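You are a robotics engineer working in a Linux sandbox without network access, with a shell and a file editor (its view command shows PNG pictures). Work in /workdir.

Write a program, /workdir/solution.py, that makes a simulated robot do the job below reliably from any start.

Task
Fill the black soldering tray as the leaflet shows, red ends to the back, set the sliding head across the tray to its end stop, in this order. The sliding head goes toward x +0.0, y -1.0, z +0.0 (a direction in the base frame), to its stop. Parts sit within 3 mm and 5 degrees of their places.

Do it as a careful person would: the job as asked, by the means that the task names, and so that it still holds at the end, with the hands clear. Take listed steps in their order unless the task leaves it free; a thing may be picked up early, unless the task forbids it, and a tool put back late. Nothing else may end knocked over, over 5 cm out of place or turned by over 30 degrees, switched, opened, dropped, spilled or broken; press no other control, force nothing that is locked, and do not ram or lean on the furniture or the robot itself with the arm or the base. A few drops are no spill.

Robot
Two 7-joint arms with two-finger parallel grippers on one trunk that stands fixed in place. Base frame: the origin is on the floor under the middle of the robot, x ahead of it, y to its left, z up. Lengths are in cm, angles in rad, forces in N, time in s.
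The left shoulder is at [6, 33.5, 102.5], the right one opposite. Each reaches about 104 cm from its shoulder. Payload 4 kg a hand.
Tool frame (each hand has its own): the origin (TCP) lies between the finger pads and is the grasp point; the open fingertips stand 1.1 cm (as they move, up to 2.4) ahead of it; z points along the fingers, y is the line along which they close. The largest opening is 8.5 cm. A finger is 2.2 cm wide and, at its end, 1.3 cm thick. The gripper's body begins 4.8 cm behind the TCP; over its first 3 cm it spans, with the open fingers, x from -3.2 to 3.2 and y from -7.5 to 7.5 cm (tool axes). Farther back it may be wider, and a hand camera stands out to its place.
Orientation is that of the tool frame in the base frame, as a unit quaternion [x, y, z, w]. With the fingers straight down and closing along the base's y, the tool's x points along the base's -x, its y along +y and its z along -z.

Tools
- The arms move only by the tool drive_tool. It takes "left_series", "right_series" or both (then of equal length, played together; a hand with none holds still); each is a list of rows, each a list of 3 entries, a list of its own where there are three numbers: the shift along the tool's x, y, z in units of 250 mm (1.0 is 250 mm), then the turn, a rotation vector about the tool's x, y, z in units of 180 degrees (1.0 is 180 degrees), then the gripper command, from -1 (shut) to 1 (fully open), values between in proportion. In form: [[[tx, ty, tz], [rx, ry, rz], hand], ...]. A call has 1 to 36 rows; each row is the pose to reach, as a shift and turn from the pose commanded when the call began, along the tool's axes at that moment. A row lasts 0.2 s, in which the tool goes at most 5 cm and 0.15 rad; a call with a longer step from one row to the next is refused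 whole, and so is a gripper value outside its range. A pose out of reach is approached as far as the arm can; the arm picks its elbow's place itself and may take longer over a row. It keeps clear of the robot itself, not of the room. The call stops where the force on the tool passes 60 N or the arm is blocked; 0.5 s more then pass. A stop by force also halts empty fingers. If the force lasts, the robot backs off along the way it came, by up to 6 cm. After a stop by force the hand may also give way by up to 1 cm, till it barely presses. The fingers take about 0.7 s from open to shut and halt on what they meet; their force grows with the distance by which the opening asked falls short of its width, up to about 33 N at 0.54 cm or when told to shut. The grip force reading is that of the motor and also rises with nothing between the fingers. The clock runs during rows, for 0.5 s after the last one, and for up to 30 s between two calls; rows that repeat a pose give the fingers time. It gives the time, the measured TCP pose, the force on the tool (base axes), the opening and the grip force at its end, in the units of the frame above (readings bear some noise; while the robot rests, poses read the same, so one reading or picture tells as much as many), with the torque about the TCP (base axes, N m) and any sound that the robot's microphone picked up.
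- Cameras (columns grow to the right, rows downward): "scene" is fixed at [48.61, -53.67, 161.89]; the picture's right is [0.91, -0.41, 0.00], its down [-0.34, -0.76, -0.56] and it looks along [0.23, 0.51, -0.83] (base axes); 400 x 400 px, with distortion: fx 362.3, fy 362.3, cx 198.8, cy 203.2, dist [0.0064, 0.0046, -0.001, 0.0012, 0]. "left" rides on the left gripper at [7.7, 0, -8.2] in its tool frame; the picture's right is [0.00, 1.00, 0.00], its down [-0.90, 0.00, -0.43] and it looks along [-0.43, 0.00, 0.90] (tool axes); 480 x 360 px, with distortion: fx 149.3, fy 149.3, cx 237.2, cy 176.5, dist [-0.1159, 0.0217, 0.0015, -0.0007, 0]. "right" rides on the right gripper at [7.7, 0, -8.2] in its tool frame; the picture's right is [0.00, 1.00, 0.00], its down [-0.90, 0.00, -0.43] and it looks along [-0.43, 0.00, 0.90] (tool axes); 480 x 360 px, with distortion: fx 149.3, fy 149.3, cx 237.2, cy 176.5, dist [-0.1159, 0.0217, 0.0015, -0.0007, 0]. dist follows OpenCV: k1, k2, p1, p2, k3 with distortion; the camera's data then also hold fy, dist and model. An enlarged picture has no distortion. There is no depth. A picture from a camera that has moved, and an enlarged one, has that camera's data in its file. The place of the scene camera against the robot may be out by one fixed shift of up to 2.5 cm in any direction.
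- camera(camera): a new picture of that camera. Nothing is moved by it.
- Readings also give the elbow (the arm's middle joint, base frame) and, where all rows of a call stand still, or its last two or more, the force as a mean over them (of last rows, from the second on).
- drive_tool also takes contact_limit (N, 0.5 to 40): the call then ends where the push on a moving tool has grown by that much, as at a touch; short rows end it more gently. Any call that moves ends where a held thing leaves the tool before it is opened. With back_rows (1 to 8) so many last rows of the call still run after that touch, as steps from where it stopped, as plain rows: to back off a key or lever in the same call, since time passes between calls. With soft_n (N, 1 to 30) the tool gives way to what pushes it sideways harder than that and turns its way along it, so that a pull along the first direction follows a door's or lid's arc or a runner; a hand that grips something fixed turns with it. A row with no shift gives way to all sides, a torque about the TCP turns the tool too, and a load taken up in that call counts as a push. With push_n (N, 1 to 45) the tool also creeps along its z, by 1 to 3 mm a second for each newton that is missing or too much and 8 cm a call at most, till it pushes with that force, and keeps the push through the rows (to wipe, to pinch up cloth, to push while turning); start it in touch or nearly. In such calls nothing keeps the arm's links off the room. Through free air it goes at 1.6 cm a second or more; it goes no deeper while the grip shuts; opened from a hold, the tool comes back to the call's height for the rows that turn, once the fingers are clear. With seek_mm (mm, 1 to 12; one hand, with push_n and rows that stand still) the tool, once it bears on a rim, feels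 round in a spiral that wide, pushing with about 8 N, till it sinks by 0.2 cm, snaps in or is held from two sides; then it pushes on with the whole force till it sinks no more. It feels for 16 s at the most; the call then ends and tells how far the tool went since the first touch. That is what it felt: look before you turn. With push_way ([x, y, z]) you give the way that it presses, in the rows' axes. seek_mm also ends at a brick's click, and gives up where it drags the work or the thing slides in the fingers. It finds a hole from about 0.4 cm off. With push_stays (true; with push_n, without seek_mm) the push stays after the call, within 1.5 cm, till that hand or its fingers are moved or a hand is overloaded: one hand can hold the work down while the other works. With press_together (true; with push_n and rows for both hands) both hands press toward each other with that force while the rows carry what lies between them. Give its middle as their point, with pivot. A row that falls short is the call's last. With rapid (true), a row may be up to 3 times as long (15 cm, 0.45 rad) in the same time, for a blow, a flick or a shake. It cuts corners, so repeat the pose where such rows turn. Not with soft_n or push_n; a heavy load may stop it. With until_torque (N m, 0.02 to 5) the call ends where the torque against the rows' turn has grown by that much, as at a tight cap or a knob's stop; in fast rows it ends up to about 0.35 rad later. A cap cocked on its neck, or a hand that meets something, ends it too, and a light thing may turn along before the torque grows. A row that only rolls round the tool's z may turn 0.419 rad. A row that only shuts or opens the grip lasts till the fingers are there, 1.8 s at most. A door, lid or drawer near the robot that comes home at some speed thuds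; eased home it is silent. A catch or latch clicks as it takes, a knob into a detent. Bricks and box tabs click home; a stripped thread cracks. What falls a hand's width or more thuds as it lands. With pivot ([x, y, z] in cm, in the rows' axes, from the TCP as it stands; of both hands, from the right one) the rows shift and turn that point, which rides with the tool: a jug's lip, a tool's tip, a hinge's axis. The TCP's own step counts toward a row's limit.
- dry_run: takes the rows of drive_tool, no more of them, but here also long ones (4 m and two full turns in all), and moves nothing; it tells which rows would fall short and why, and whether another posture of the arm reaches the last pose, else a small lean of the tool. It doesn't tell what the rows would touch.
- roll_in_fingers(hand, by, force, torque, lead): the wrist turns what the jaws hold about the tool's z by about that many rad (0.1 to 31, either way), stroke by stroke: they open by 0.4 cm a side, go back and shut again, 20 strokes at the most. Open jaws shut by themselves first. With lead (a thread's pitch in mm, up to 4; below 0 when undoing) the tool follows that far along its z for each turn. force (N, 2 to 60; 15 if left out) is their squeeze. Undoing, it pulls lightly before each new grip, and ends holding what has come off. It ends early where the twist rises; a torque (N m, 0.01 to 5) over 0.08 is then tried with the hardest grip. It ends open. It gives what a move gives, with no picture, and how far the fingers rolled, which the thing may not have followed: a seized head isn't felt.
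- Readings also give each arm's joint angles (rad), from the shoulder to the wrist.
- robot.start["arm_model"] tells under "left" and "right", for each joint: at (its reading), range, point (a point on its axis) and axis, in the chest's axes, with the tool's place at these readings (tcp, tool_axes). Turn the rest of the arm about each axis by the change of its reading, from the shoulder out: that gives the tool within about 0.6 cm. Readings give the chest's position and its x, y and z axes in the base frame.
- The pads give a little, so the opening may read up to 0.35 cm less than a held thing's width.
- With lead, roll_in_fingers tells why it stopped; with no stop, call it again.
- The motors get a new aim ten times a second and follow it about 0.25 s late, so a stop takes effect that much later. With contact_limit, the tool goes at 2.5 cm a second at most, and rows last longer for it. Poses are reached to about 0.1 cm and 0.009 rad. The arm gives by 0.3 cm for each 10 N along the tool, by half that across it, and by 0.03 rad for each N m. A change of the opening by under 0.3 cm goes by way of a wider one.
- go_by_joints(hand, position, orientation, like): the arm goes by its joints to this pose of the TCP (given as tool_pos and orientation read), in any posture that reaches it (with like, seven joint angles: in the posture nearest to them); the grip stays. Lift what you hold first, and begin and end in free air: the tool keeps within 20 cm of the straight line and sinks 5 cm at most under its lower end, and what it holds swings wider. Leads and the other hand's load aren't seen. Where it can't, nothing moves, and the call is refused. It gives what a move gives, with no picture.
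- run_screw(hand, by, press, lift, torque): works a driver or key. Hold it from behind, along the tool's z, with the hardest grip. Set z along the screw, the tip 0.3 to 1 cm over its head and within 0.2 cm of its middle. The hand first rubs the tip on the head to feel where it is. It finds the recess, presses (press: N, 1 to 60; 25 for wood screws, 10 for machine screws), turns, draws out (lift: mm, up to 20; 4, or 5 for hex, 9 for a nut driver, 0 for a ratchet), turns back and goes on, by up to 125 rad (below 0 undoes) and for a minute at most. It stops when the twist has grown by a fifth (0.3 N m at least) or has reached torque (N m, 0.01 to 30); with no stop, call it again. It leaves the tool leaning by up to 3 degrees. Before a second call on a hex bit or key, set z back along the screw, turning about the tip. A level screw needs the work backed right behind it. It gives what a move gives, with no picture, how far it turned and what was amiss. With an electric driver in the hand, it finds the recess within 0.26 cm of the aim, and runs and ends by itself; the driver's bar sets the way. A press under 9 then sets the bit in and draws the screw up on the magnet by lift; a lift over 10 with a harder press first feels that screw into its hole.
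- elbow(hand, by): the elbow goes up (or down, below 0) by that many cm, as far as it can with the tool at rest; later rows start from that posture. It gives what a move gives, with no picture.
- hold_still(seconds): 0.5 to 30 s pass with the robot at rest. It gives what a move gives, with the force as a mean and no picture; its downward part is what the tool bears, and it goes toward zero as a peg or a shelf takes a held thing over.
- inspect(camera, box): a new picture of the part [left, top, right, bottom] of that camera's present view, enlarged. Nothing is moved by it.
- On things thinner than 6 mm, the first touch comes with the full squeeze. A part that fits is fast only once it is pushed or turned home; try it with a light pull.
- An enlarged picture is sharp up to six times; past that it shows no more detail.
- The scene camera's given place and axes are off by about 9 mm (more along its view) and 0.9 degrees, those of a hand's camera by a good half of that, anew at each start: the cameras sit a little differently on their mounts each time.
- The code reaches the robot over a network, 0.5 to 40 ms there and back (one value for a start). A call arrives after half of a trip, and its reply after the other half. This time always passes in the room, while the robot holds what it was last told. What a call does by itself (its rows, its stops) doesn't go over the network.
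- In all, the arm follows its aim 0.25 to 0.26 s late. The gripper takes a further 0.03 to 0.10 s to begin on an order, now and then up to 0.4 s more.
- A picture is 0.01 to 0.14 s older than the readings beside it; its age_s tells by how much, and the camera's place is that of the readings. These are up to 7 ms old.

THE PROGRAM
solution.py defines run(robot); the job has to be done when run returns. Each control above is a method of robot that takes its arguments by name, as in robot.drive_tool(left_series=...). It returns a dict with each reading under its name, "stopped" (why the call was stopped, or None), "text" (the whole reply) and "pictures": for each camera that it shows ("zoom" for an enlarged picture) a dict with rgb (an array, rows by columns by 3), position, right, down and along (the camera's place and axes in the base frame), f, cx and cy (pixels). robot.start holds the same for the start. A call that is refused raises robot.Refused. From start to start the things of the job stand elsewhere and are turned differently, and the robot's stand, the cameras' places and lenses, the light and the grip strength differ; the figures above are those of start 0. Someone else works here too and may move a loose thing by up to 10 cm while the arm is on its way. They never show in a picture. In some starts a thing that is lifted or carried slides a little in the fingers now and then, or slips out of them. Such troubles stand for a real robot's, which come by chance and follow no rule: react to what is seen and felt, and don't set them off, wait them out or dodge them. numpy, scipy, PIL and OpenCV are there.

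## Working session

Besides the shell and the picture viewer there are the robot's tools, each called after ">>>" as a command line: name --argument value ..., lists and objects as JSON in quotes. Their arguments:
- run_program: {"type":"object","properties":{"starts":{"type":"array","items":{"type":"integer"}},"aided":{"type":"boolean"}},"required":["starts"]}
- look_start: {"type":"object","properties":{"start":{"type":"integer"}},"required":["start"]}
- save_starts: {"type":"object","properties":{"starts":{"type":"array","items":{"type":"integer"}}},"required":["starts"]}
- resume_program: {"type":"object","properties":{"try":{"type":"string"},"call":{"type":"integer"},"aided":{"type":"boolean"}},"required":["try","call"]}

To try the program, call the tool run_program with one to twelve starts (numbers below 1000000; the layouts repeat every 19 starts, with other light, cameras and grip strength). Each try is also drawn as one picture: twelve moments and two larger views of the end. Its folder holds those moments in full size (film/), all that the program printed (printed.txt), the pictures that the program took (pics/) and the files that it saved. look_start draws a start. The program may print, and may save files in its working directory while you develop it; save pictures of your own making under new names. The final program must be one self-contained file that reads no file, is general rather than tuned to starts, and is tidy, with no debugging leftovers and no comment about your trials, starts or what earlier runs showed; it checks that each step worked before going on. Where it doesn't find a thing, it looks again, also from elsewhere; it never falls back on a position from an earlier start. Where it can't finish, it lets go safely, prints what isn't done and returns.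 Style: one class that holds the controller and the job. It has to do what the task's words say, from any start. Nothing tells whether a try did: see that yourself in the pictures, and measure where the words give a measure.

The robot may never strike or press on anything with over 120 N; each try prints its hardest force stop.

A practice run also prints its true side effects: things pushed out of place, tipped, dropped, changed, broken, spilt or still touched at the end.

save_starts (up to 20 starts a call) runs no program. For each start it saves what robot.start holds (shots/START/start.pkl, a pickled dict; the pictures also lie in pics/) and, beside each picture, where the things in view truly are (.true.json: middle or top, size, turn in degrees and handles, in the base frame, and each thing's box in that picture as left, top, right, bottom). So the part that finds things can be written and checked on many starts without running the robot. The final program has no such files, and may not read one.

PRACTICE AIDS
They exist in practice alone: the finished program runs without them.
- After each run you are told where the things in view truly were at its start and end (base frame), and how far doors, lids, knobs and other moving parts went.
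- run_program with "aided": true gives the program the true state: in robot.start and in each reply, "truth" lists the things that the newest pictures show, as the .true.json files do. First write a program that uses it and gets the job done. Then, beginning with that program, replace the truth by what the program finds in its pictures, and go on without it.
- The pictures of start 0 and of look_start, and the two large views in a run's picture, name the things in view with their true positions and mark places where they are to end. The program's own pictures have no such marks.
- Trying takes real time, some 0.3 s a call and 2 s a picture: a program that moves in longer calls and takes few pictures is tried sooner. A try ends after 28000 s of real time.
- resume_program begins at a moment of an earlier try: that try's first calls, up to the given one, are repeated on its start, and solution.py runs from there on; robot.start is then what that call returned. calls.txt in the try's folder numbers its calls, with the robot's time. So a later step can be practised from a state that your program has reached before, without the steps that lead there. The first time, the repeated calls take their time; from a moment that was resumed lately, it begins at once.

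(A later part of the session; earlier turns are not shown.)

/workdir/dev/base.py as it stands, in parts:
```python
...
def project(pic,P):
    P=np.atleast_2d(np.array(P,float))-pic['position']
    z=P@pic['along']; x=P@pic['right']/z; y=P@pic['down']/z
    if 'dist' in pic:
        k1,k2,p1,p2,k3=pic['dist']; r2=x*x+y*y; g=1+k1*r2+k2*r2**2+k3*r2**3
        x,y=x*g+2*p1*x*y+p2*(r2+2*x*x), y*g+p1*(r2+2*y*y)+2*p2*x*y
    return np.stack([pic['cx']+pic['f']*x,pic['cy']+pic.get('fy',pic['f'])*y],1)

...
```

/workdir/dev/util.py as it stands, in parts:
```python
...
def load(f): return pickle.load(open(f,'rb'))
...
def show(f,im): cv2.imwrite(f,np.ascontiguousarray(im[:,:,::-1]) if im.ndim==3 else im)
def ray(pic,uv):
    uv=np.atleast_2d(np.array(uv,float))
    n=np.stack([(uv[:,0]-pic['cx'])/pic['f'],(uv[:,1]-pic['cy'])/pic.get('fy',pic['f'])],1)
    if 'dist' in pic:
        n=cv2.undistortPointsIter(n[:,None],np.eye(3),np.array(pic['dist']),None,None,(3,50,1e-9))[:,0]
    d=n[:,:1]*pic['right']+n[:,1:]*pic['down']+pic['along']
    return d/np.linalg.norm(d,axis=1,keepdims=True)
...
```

View /tmp/a.png

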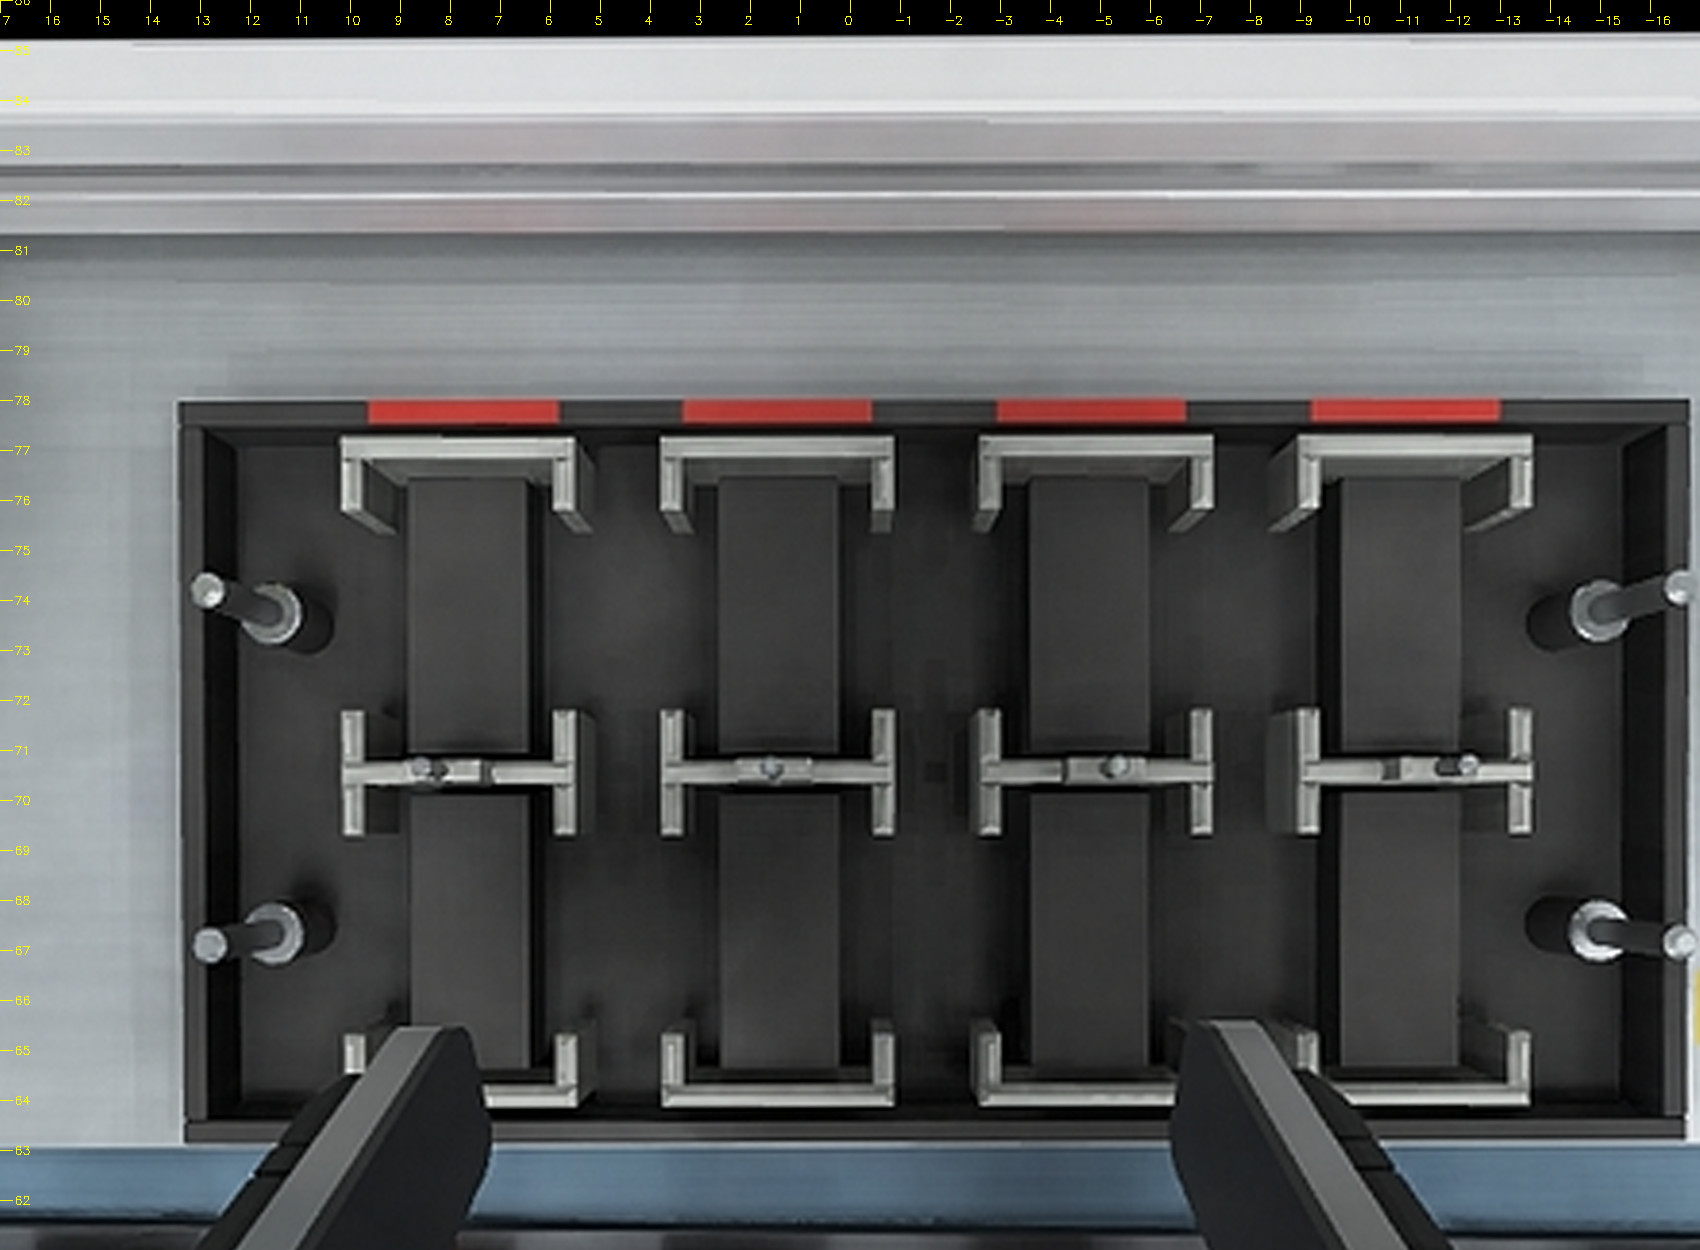

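View /tmp/b.png

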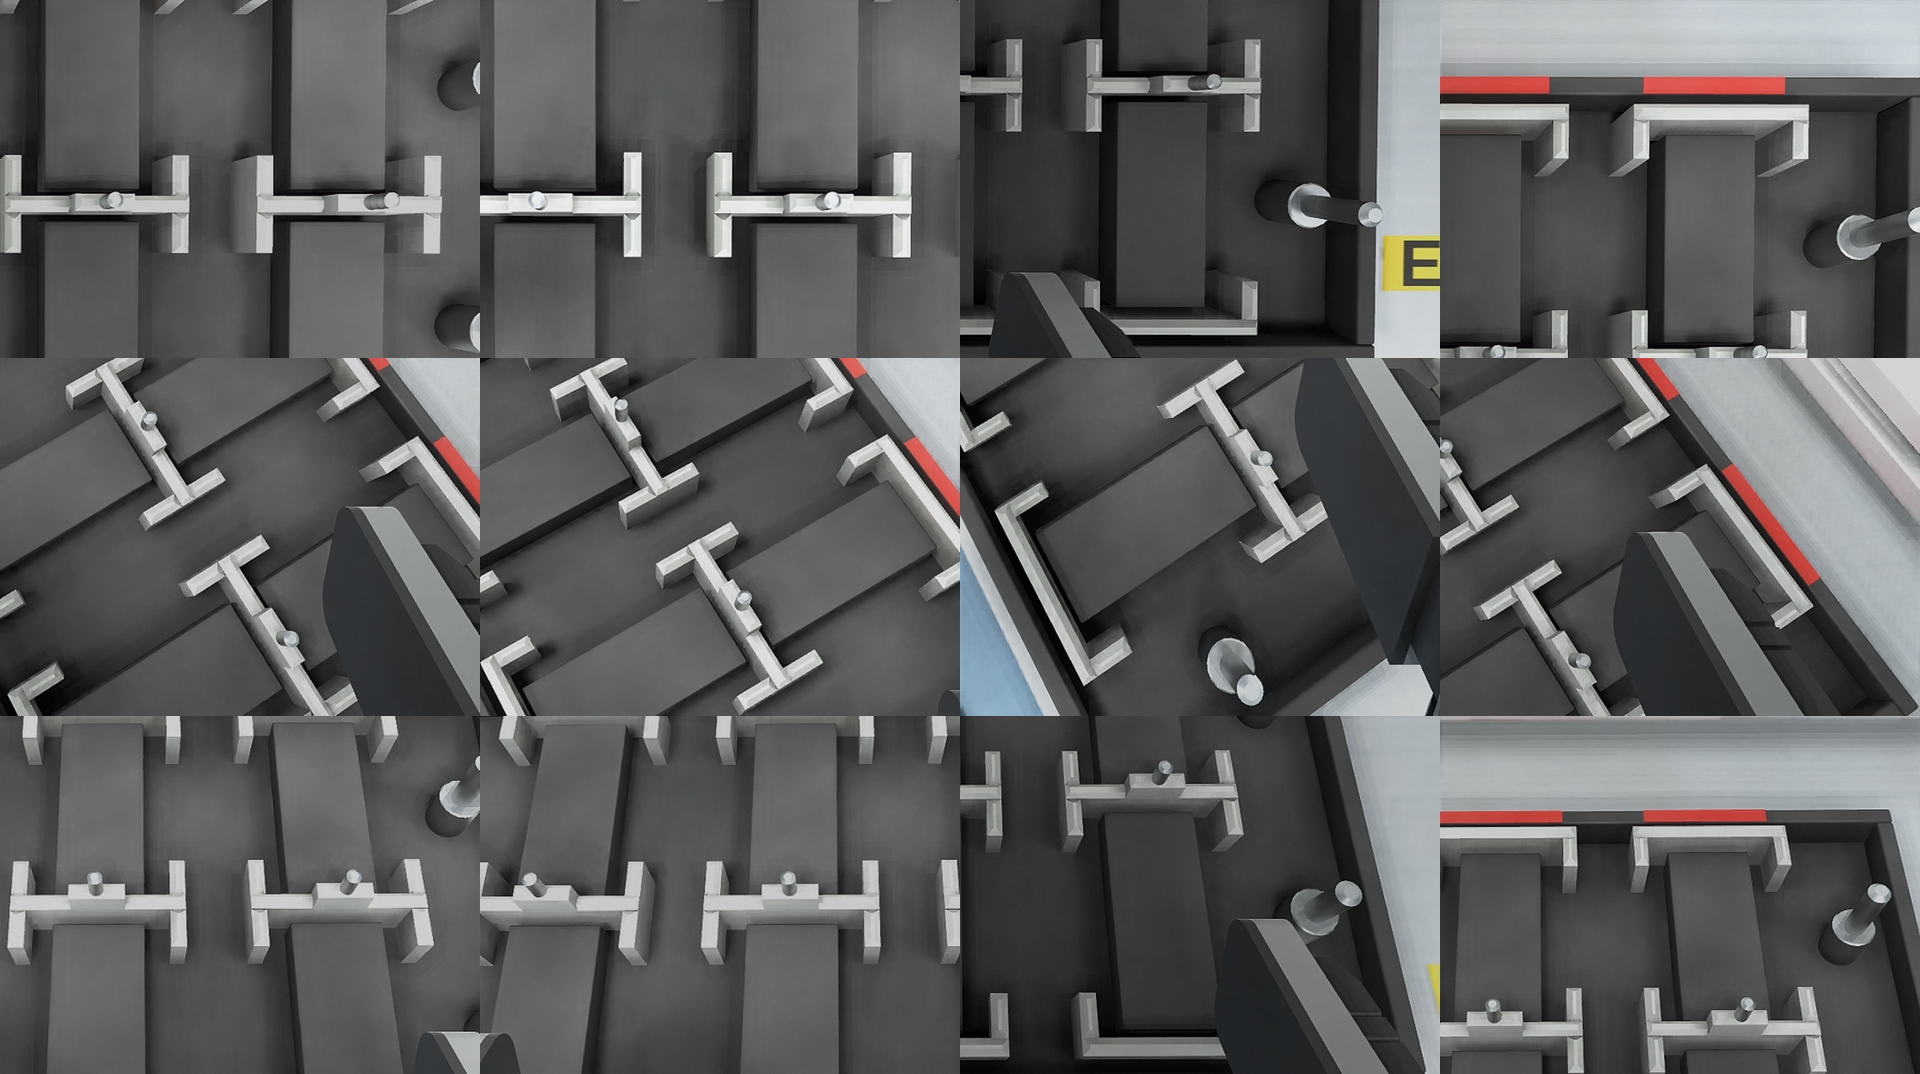

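```bash
cd /workdir/runs/005_start1; python3 -c "
exec(open('/workdir/dev/util.py').read())
def crop(n,u0,v0,w,h,s=5):
    im=load(n+'.pkl')['pic']['rgb'][v0:v0+h,u0:u0+w]
    im=cv2.resize(im,None,fx=s,fy=s,interpolation=cv2.INTER_CUBIC)
    for u in range((u0//10+1)*10,u0+w,10):
        c=int((u-u0+.5)*s); cv2.line(im,(c,0),(c,8),(255,255,0),1); cv2.putText(im,str(u),(c-10,20),0,0.35,(255,255,0))
    for v in range((v0//10+1)*10,v0+h,10):
        c=int((v-v0+.5)*s); cv2.line(im,(0,c),(8,c),(255,255,0),1); cv2.putText(im,str(v),(10,c+4),0,0.35,(255,255,0))
    return im
a=crop('v7_1',210,120,190,135); b=crop('v1_1',220,140,190,135);c=crop('v6_1',165,150,190,135); d=crop('v7_2',280,140,190,135)
show('/tmp/a.png',np.vstack([np.hstack([a,b]),np.hstack([c,d])]))
"
```

```text
(no output)
```

View /tmp/a.png

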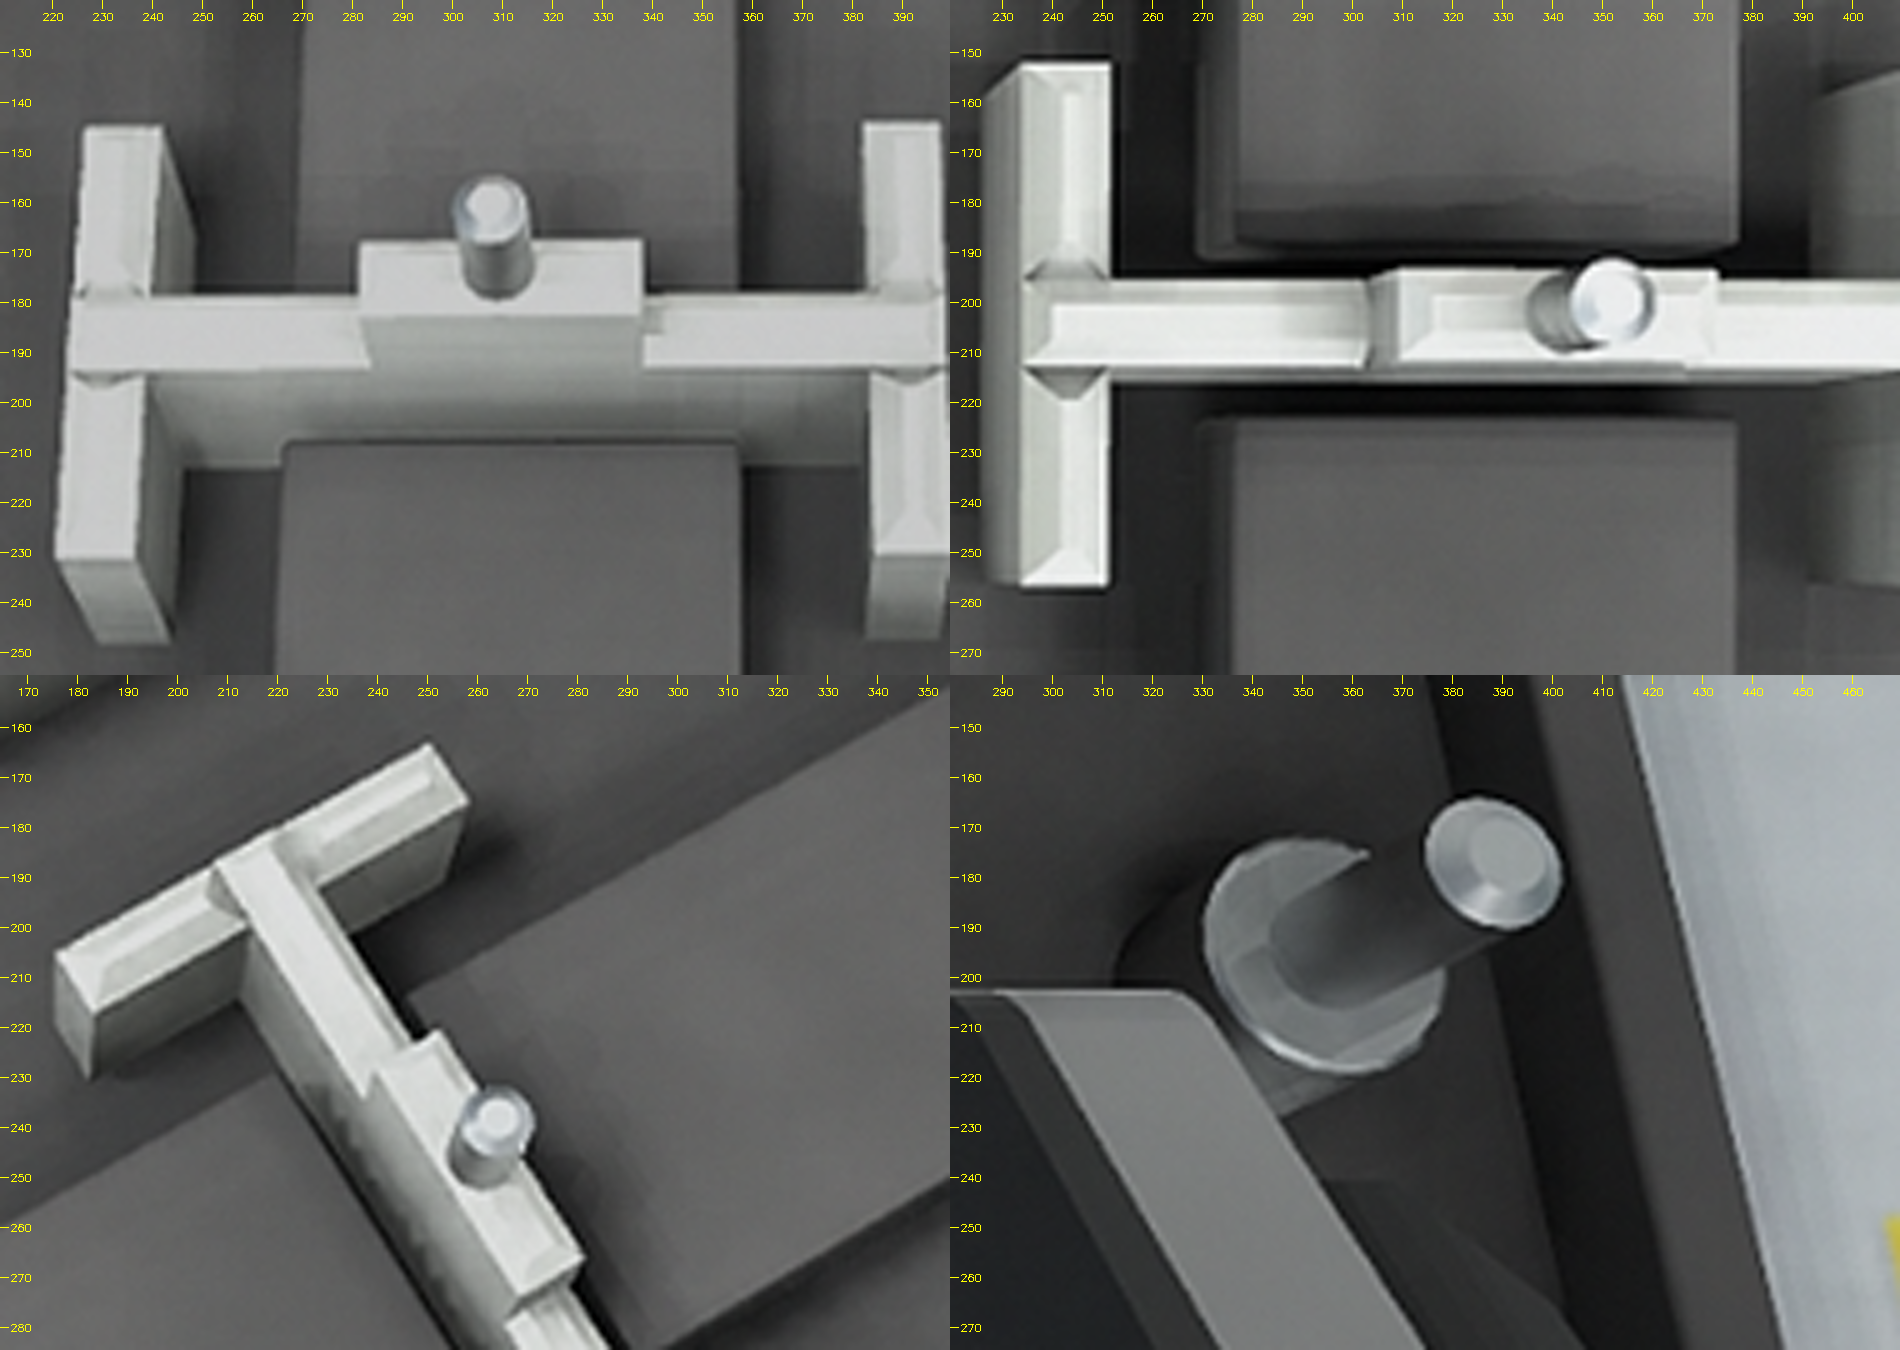

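```bash
cd /workdir; cat >> dev/util.py <<'EOF'
def tri(obs):
    A=np.zeros((3,3));b=np.zeros(3)
    for pic,uv in obs:
        d=ray(pic,uv)[0]; M=np.eye(3)-np.outer(d,d); A+=M; b+=M@pic['position']
    P=np.linalg.solve(A,b)
    return P,[np.round(project(pic,P)[0]-uv,1).tolist() for pic,uv in obs]
EOF
cd runs/005_start1; python3 -c "
exec(open('/workdir/dev/util.py').read())
a,b,c=[load(n+'.pkl')['pic'] for n in ('v7_1','v1_1','v6_1')]
for n,o in dict(f1=[(a,(226.5,145)),(b,(234.5,152)),(c,(250.5,163.3))],f2=[(a,(220.5,231)),(b,(234,256.5)),(c,(175.5,205))],floor=[(a,(243.5,248.5)),(c,(183,230))],pin=[(a,(308,160.5)),(b,(352,198.5)),(c,(264.5,238))],blk=[(a,(281.5,168)),(b,(309,193.3)),(c,(252,220.5))],pad=[(a,(266.5,208.5)),(b,(277,223.5))],pad2=[(a,(358,208.5)),(b,(377,223.5))]).items():
    print(n,*tri(o))
a,b,c=[load(n+'.pkl')['pic'] for n in ('v7_2','v1_2','v6_2')]
for n,o in dict(top=[(a,(390,175)),(b,(414,214)),(c,(290,332))],sh=[(a,(354.5,195.5)),(b,(349,205)),(c,(271,306))]).items(): print(n,*tri(o))
a,b,c=[load(n+'.pkl')['pic'] for n in ('v7_3','v1_3','v6_3')]
for n,o in dict(red=[(a,(326,94)),(b,(345,77)),(c,(380,214))]).items(): print(n,*tri(o))
"
```

```text
f1 [71.61566575 -2.54026008 76.82853991] [[5.5, 3.8], [-1.3, 5.1], [4.0, -7.7]]
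f2 [69.19577047 -2.54414294 76.80778748] [[5.5, 4.2], [-1.2, 4.8], [4.3, -7.5]]
floor [68.97510923 -3.06722507 76.14481555] [[6.0, 3.0], [-0.7, -6.1]]
pin [70.43799252 -4.82309316 78.37636852] [[5.7, 4.4], [-1.3, 5.2], [4.6, -8.4]]
blk [70.61018617 -4.10851879 77.54210011] [[5.8, 4.3], [-1.2, 5.1], [4.4, -8.3]]
pad [70.0430724  -3.5584949  76.60538789] [[1.8, -1.7], [-2.1, 1.9]]
pad2 [70.06004462 -5.93755277 76.53675738] [[1.5, -1.6], [-1.9, 1.6]]
top [ 67.25024738 -14.89070421  78.46131531] [[6.1, 4.8], [-1.5, 4.7], [6.4, -9.9]]
sh [ 67.2632311  -14.9112925   76.52926239] [[5.2, 3.9], [-1.4, 3.8], [5.1, -8.0]]
red [ 77.82936984 -12.8783284   76.62345505] [[2.1, 2.4], [-1.5, 4.4], [4.4, -5.1]]
```

```bash
cd /workdir; cat > dev/edge.py <<'EOF'
exec(open('/workdir/dev/util.py').read())
from scipy.optimize import least_squares
from scipy.ndimage import map_coordinates
def seg(a,b,out,n=None,sp=0.25,trim=0.1):
    a=np.array(a,float);b=np.array(b,float)
    t=(np.arange(n)+.5)/n*(1-2*trim)+trim
    P=a+np.outer(t,b-a)
    return P,np.tile((b-a)/np.linalg.norm(b-a),(n,1)),np.tile(np.array(out,float),(n,1))
def circ(c,r,n):
    t=np.arange(n)*2*np.pi/n; N=np.stack([np.cos(t),np.sin(t),0*t],1)
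    return np.array(c)+r*N,np.stack([-np.sin(t),np.cos(t),0*t],1),N
def chans(rgb):
    f=rgb.astype(np.float32)
    g=np.log(f.mean(2)+20)
    red=np.log(f[...,0]+20)-np.log(f[...,1]+20)
    return [cv2.GaussianBlur(c,(0,0),0.7) for c in (g,red,-red)]
def search(img,uv,n,t,rng,step=0.5,sig=None):
    s=np.arange(-rng-step,rng+step*1.5,step)
    prof=0
    for k in (-1.5,0,1.5):
        q=uv[:,None]+s[None,:,None]*n[:,None]+k*t[:,None]
        prof=prof+map_coordinates(img,[q[...,1],q[...,0]],order=1,mode='nearest')/3
    g=-(prof[:,2:]-prof[:,:-2])/(2*step); s=s[1:-1]
    sc=g*np.exp(-.5*(s/(sig or rng))**2)
    i=np.clip(sc.argmax(1),1,len(s)-2); r=np.arange(len(uv))
    a,b,c=g[r,i-1],g[r,i],g[r,i+1]
    ok=(b>=a)&(b>=c)
    off=s[i]+step*np.clip((a-c)/(2*(a-2*b+c)-1e-9),-1,1)
    return off,np.where(ok,b,0)
def campic(pic,x):
    """camera moved by x (shift, turn in its own axes)"""
    R=np.stack([pic['right'],pic['down'],pic['along']],1)
    R2=R@Rot.from_rotvec(x[3:6]).as_matrix()
    q=dict(pic); q['position']=pic['position']+R@x[:3]; q['right'],q['down'],q['along']=R2.T
    return q
EOF
cat > dev/fit_tray.py <<'EOF'
exec(open('/workdir/dev/edge.py').read())
import os; os.chdir('/workdir/runs/005_start1')
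G=dict(p=6.2,a=2.27,w=0.42,c=1.2,d=6.2,e=5.2,xr0=6.8,xr1=7.25,hr=1.85,zr=-0.2,hp=1.2,xp0=0.45,xp1=6.0,zp=-0.4,px=3.15,py=13.2,zs=-0.3,rs=0.6,zt=1.6,rp=0.32,zl=1.45,rl=0.19,hb=0.72,zb=0.7,X=7.25,Y=14.9)
names=list(G)
def model(g):
    E=[]
    def add(e,ch=0,tag=''): E.append((*e,np.full(len(e[0]),ch),np.full(len(e[0]),tag,dtype='U8')))
    a,w,c,d,e=g['a'],g['w'],g['c'],g['d'],g['e']
    for k in (-1.5,-.5,.5,1.5):
        y=k*g['p']
        for sy in (1,-1):
            add(seg([-c,y+sy*a,0],[c,y+sy*a,0],[0,sy,0],6),0,'f')
            for sx in (1,-1):
                add(seg([sx*(w/2+.1),y+sy*(a-w),0],[sx*c,y+sy*(a-w),0],[0,-sy,0],3),0,'f')
                add(seg([sx*c,y+sy*(a-w),0],[sx*c,y+sy*a,0],[sx,0,0],1),0,'f')
                add(seg([sx*w/2,y+sy*1.1,0],[sx*w/2,y+sy*(a-w),0],[sx,0,0],2),0,'f')
                add(seg([sx*e,y+sy*a,0],[sx*(d+w),y+sy*a,0],[0,sy,0],4),0,'f')
                add(seg([sx*e,y+sy*(a-w),0],[sx*d,y+sy*(a-w),0],[0,-sy,0],3),0,'f')
                add(seg([sx*e,y+sy*(a-w),0],[sx*e,y+sy*a,0],[-sx,0,0],1),0,'f')
                add(seg([sx*g['xp0'],y+sy*g['hp'],g['zp']],[sx*g['xp1'],y+sy*g['hp'],g['zp']],[0,sy,0],6,trim=.2),0,'pad')
            add(seg([g['xr0'],y+sy*g['hr'],g['zr']],[g['xr1'],y+sy*g['hr'],g['zr']],[0,sy,0],1),1,'red')
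            add(seg([-w/2,y+sy*g['hb'],g['zb']],[w/2,y+sy*g['hb'],g['zb']],[0,sy,0],1),0,'blk')
        for sx in (1,-1):
            add(seg([sx*(d+w),y-a,0],[sx*(d+w),y+a,0],[sx,0,0],8),0,'f')
            add(seg([sx*d,y-a+w,0],[sx*d,y+a-w,0],[-sx,0,0],8),0,'f')
            add(seg([sx*w/2,y-g['hb'],g['zb']],[sx*w/2,y+g['hb'],g['zb']],[sx,0,0],4),0,'blk')
        add(seg([g['xr0'],y-g['hr'],g['zr']],[g['xr0'],y+g['hr'],g['zr']],[-1,0,0],6),1,'red')
        add(seg([g['xr1'],y-g['hr'],g['zr']],[g['xr1'],y+g['hr'],g['zr']],[1,0,0],6),1,'red')
        add(circ([0,y,g['zl']],g['rl'],8),0,'lp')
    for sx in (1,-1):
        for sy in (1,-1):
            add(circ([sx*g['px'],sy*g['py'],g['zs']],g['rs'],16),0,'sh')
            add(circ([sx*g['px'],sy*g['py'],g['zt']],g['rp'],12),0,'top')
        add(seg([sx*g['X'],-g['Y'],g['zr']],[sx*g['X'],g['Y'],g['zr']],[-sx,0,0],30),0,'rim')
        add(seg([-g['X'],sx*g['Y'],g['zr']],[g['X'],sx*g['Y'],g['zr']],[0,-sx,0],20),0,'rim')
    return [np.concatenate(x) for x in zip(*E)]
O=np.array([70.5,-1.65,76.8])
views=[[load(f'v{k}_{j}.pkl')['pic'] for j in ('all',0,1,2,3)] for k in range(8)]
for v in views:
    for p in v: p['ch']=chans(p['rgb'])
def measure(pic,M,rng):
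    P,T,N,ch,tag=M; P=P+O
    uv=project(pic,P); t=project(pic,P+.01*T)-uv; t/=np.linalg.norm(t,axis=1,keepdims=True)
    n=np.stack([-t[:,1],t[:,0]],1); n*=np.sign(((project(pic,P+.01*N)-uv)*n).sum(1))[:,None]
    off=np.zeros(len(P)); st=off.copy()
    for c in (0,1):
        m=ch==c; off[m],st[m]=search(pic['ch'][c],uv[m],n[m],t[m],rng)
    ok=(uv>4).all(1)&(uv[:,0]<475)&(uv[:,1]<353)&(st>0.03)
    # far-side edges only for fences (clean step against the dark floor)
    far=((P-pic['position'])*N).sum(1)
    ok&=~((tag=='f')&(far<0)&(st<0.05))
    return np.where(ok)[0],(uv+off[:,None]*n)[ok],n[ok]
X=np.zeros((8,6)); g=dict(G)
for k in range(8):
    for cm in (0.5,0.3,0.2,0.12):
        M=model(g); p=views[k][0]
        i,q,n=measure(campic(p,X[k]),M,cm*p['f']/20)
        m=np.isin(M[4][i],['f','red','rim'])
        f=lambda x:np.r_[((project(campic(p,x),M[0][i[m]]+O)-q[m])*n[m]).sum(1),x[3:]*300]
        X[k]=least_squares(f,X[k],loss='soft_l1',f_scale=.5).x
    print(k,np.round(X[k],3))
for it,cm in enumerate((0.2,0.15,0.1,0.08,0.06,0.06)):
    M=model(g)
    obs=[(k,p,*measure(campic(p,X[k]),M,max(1.5,cm*p['f']/20))) for k in range(8) for p in views[k]]
    def f(z):
        g=dict(zip(names,z[48:])); P=model(g)[0]+O
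        r=[((project(campic(p,z[6*k:6*k+6]),P[i])-q)*n).sum(1) for k,p,i,q,n in obs]
        return np.concatenate(r+[[(g['p']-G['p'])*1e4],(z[48:]-np.array(list(G.values())))*1.0])
    sol=least_squares(f,np.r_[X.ravel(),[g[n] for n in names]],loss='cauchy',f_scale=.5,max_nfev=15)
    X=sol.x[:48].reshape(8,6); g=dict(zip(names,sol.x[48:]))
    print(it,np.median(abs(sol.fun)),{k:round(float(v),3) for k,v in g.items()})
pickle.dump((X,g,O),open('/tmp/trayfit.pkl','wb'))
print(np.round(X,4))
ims=[]
M=model(g)
for k,j in [(7,1),(7,2),(1,2),(6,1),(4,1),(1,3)]:
    p=campic(views[k][j],X[k]); im=cv2.resize(p['rgb'],None,fx=1.5,fy=1.5,interpolation=cv2.INTER_CUBIC)
    for u,v in (project(p,M[0]+O)+.5)*1.5-.5: cv2.circle(im,(int(u*16),int(v*16)),16,(255,0,255),-1,16,4)
    ims.append(im)
show('/tmp/a.png',np.vstack([np.hstack(ims[:3]),np.hstack(ims[3:])]))
EOF
time python3 dev/fit_tray.py
```

```text
0 [ 0.06  -0.007  0.258 -0.004 -0.002  0.002]
1 [-0.032 -0.089  0.143 -0.007 -0.     0.001]
2 [-0.04  -0.34   0.08  -0.013 -0.001  0.003]
3 [ 0.216 -0.303  0.164 -0.005  0.001  0.004]
4 [ 0.471 -0.322  0.202 -0.004 -0.001  0.001]
5 [ 0.35  -0.274  0.05  -0.013  0.006  0.002]
6 [-0.007 -0.331  0.254 -0.003  0.01   0.001]
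7 [ 0.108  0.098  0.156 -0.    -0.001  0.004]
0 0.23256010513405856 {'p': 6.236, 'a': 2.28, 'w': 0.416, 'c': 1.212, 'd': 6.147, 'e': 5.14, 'xr0': 6.936, 'xr1': 7.423, 'hr': 1.893, 'zr': -0.357, 'hp': 1.193, 'xp0': 0.506, 'xp1': 6.088, 'zp': -0.472, 'px': 3.178, 'py': 13.175, 'zs': -0.248, 'rs': 0.596, 'zt': 1.524, 'rp': 0.29, 'zl': 1.566, 'rl': 0.171, 'hb': 0.708, 'zb': 0.736, 'X': 7.418, 'Y': 15.049}
1 0.21592277330129 {'p': 6.202, 'a': 2.267, 'w': 0.413, 'c': 1.205, 'd': 6.113, 'e': 5.11, 'xr0': 6.9, 'xr1': 7.386, 'hr': 1.883, 'zr': -0.356, 'hp': 1.186, 'xp0': 0.458, 'xp1': 6.01, 'zp': -0.472, 'px': 3.161, 'py': 13.103, 'zs': -0.245, 'rs': 0.594, 'zt': 1.52, 'rp': 0.297, 'zl': 1.565, 'rl': 0.177, 'hb': 0.704, 'zb': 0.732, 'X': 7.38, 'Y': 14.967}
2 0.19449849976639066 {'p': 6.2, 'a': 2.266, 'w': 0.413, 'c': 1.205, 'd': 6.112, 'e': 5.11, 'xr0': 6.898, 'xr1': 7.384, 'hr': 1.883, 'zr': -0.358, 'hp': 1.186, 'xp0': 0.439, 'xp1': 5.986, 'zp': -0.471, 'px': 3.16, 'py': 13.098, 'zs': -0.245, 'rs': 0.593, 'zt': 1.52, 'rp': 0.298, 'zl': 1.564, 'rl': 0.176, 'hb': 0.704, 'zb': 0.733, 'X': 7.378, 'Y': 14.963}
3 0.19236474719743707 {'p': 6.2, 'a': 2.266, 'w': 0.413, 'c': 1.205, 'd': 6.112, 'e': 5.11, 'xr0': 6.897, 'xr1': 7.384, 'hr': 1.883, 'zr': -0.357, 'hp': 1.186, 'xp0': 0.439, 'xp1': 5.986, 'zp': -0.471, 'px': 3.16, 'py': 13.099, 'zs': -0.244, 'rs': 0.593, 'zt': 1.52, 'rp': 0.298, 'zl': 1.564, 'rl': 0.176, 'hb': 0.704, 'zb': 0.733, 'X': 7.378, 'Y': 14.963}
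4 0.18649114169453682 {'p': 6.2, 'a': 2.266, 'w': 0.413, 'c': 1.205, 'd': 6.112, 'e': 5.11, 'xr0': 6.897, 'xr1': 7.383, 'hr': 1.882, 'zr': -0.357, 'hp': 1.186, 'xp0': 0.449, 'xp1': 6.0, 'zp': -0.47, 'px': 3.16, 'py': 13.099, 'zs': -0.244, 'rs': 0.594, 'zt': 1.521, 'rp': 0.298, 'zl': 1.565, 'rl': 0.176, 'hb': 0.704, 'zb': 0.734, 'X': 7.377, 'Y': 14.962}
5 0.18636690866154276 {'p': 6.2, 'a': 2.266, 'w': 0.412, 'c': 1.205, 'd': 6.112, 'e': 5.109, 'xr0': 6.897, 'xr1': 7.384, 'hr': 1.882, 'zr': -0.358, 'hp': 1.186, 'xp0': 0.458, 'xp1': 6.008, 'zp': -0.471, 'px': 3.16, 'py': 13.099, 'zs': -0.245, 'rs': 0.594, 'zt': 1.521, 'rp': 0.298, 'zl': 1.566, 'rl': 0.176, 'hb': 0.704, 'zb': 0.734, 'X': 7.378, 'Y': 14.963}
[[ 1.200e-03 -1.185e-01  3.270e-01 -7.800e-03 -8.000e-04  2.000e-03]
 [-6.200e-02 -1.052e-01  1.955e-01 -6.700e-03  8.000e-04  1.800e-03]
 [-1.184e-01 -2.934e-01  1.427e-01 -1.070e-02  1.100e-03  2.900e-03]
 [ 2.179e-01 -4.018e-01  2.463e-01 -8.700e-03 -3.000e-04  2.500e-03]
 [ 4.897e-01 -4.427e-01  2.536e-01 -7.900e-03  5.000e-04  1.300e-03]
 [ 4.804e-01 -1.493e-01  7.630e-02 -6.300e-03  7.000e-04  6.000e-04]
 [ 1.432e-01 -4.759e-01  2.903e-01 -8.800e-03  1.600e-03  1.200e-03]
 [ 5.190e-02 -1.252e-01  2.336e-01 -9.000e-03  7.000e-04  2.300e-03]]
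real	1m16.990s
user	1m26.444s
sys	0m0.885s
```

View /tmp/a.png

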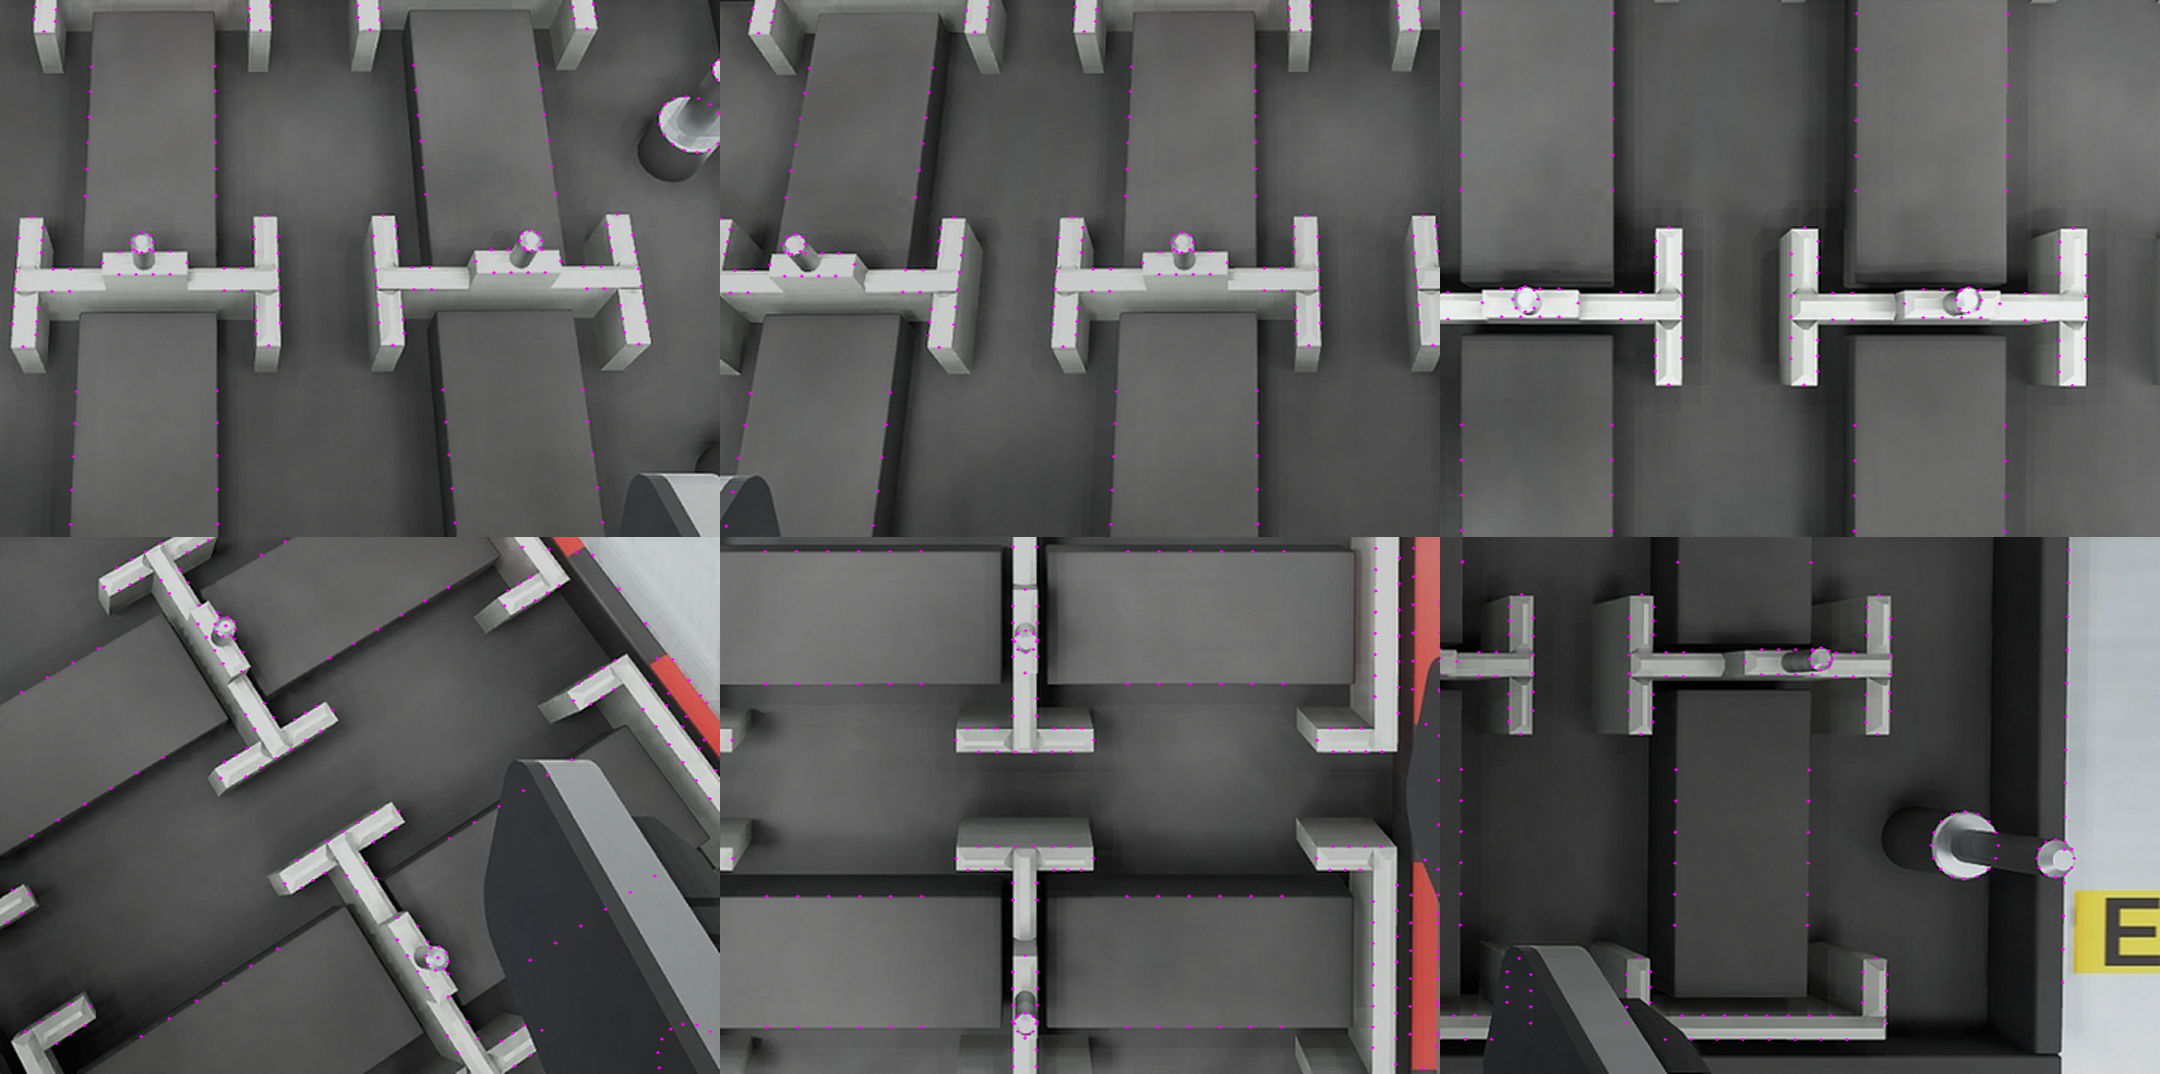

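```bash
cd /workdir; cat > dev/he.py <<'EOF'
exec(open('/workdir/dev/edge.py').read())
import os; os.chdir('/workdir/runs/005_start1')
np.set_printoptions(suppress=True,precision=4,linewidth=150)
X,g,O=pickle.load(open('/tmp/trayfit.pkl','rb'))
D=[load(f'v{k}_all.pkl') for k in range(8)]
def CR(p): return p['position'],Rot.from_matrix(np.stack([p['right'],p['down'],p['along']],1))
pnp=[CR(campic(d['pic'],x)) for d,x in zip(D,X)]
for src in ('cam','read','cmd'):
  for sc in (0,1):
    if src=='cam': T=[CR(d['pic']) for d in D]
    elif src=='read': T=[(np.array(d['read']['right_tool_pos']),Rot.from_quat(d['read']['right_orientation'])) for d in D]
    else: T=[(d['cmd']['right'][0],Rot.from_quat(d['cmd']['right'][1])) for d in D]
    def f(z):
        r=[]
        for (p,R),(pc,Rc) in zip(T,pnp):
            p1=p+R.apply(z[:3]); R1=R*Rot.from_rotvec(z[3:6])
            Rt=Rot.from_rotvec(z[9:12]); p2=O+z[6:9]+Rt.apply(pc-O)*(1+z[12]*sc); R2=Rt*Rc
            # error of the tray's middle as seen from the camera
            r.append(np.r_[R1.apply(R2.inv().apply(O+z[6:9]-p2))+p1-O-z[6:9],(R1*R2.inv()).as_rotvec()*20])
        return np.ravel(r)
    z0=np.zeros(13)
    if src!='cam': z0[:6]=np.r_[T[0][1].inv().apply(pnp[0][0]-T[0][0]),(T[0][1].inv()*pnp[0][1]).as_rotvec()]
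    s=least_squares(f,z0)
    print(src,sc,s.x[:6],O+s.x[6:9],s.x[9:],'rms',np.sqrt((s.fun.reshape(8,6)**2).mean(0))/[1,1,1,20,20,20])
    if src=='cam' and sc==0: print(s.fun.reshape(8,6))
EOF
python3 dev/he.py
```

```text
cam 0 [ 0.2788 -0.0858  0.2404 -0.0083  0.0014  0.0013] [70.4095 -1.9763 76.7645] [-0.0007 -0.0007  0.0005  0.    ] rms [0.0655 0.0594 0.0604 0.0007 0.0013 0.0006]
[[ 0.0478 -0.0014  0.117  -0.0292  0.0243  0.0068]
 [ 0.0448 -0.0239 -0.0096  0.0026  0.0456  0.0002]
 [-0.0803 -0.0818 -0.0688  0.0085 -0.034   0.0223]
 [-0.0606  0.0397  0.0127 -0.0052 -0.0174  0.0102]
 [-0.1025 -0.0376  0.0536  0.0067 -0.0038 -0.0101]
 [ 0.0668  0.0834 -0.0741 -0.0005 -0.0267 -0.0194]
 [ 0.0153 -0.0627 -0.044   0.0253  0.0133 -0.0121]
 [ 0.0686  0.0843  0.0132 -0.008  -0.0013  0.002 ]]
cam 1 [ 0.2878 -0.062   0.3848 -0.0083  0.0014  0.0015] [70.3959 -2.0057 76.782 ] [-0.0006 -0.0007  0.0003 -0.0083] rms [0.0489 0.0566 0.0705 0.0007 0.0013 0.0006]
read 0 [ 7.5932  0.3129 -7.7233 -0.3545 -0.3565  1.5435] [70.4872 -1.9894 76.5565] [0.0015 0.0016 0.0002 0.    ] rms [0.0265 0.0337 0.0377 0.0005 0.0006 0.0008]
read 1 [ 7.5633  0.3159 -7.6803 -0.3545 -0.3565  1.5435] [70.4824 -1.9999 76.5627] [ 0.0015  0.0016  0.0001 -0.003 ] rms [0.0274 0.0331 0.036  0.0005 0.0006 0.0008]
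cmd 0 [ 7.5294  0.3646 -7.7264 -0.3567 -0.3535  1.5531] [70.4511 -2.1133 76.5032] [ 0.0028  0.001  -0.0093  0.    ] rms [0.0756 0.0587 0.0391 0.0017 0.0016 0.003 ]
cmd 1 [ 7.6833  0.3491 -7.9482 -0.3567 -0.3535  1.5528] [70.4766 -2.0592 76.4709] [ 0.0027  0.001  -0.009   0.0153] rms [0.0783 0.0297 0.0267 0.0017 0.0016 0.003 ]
```

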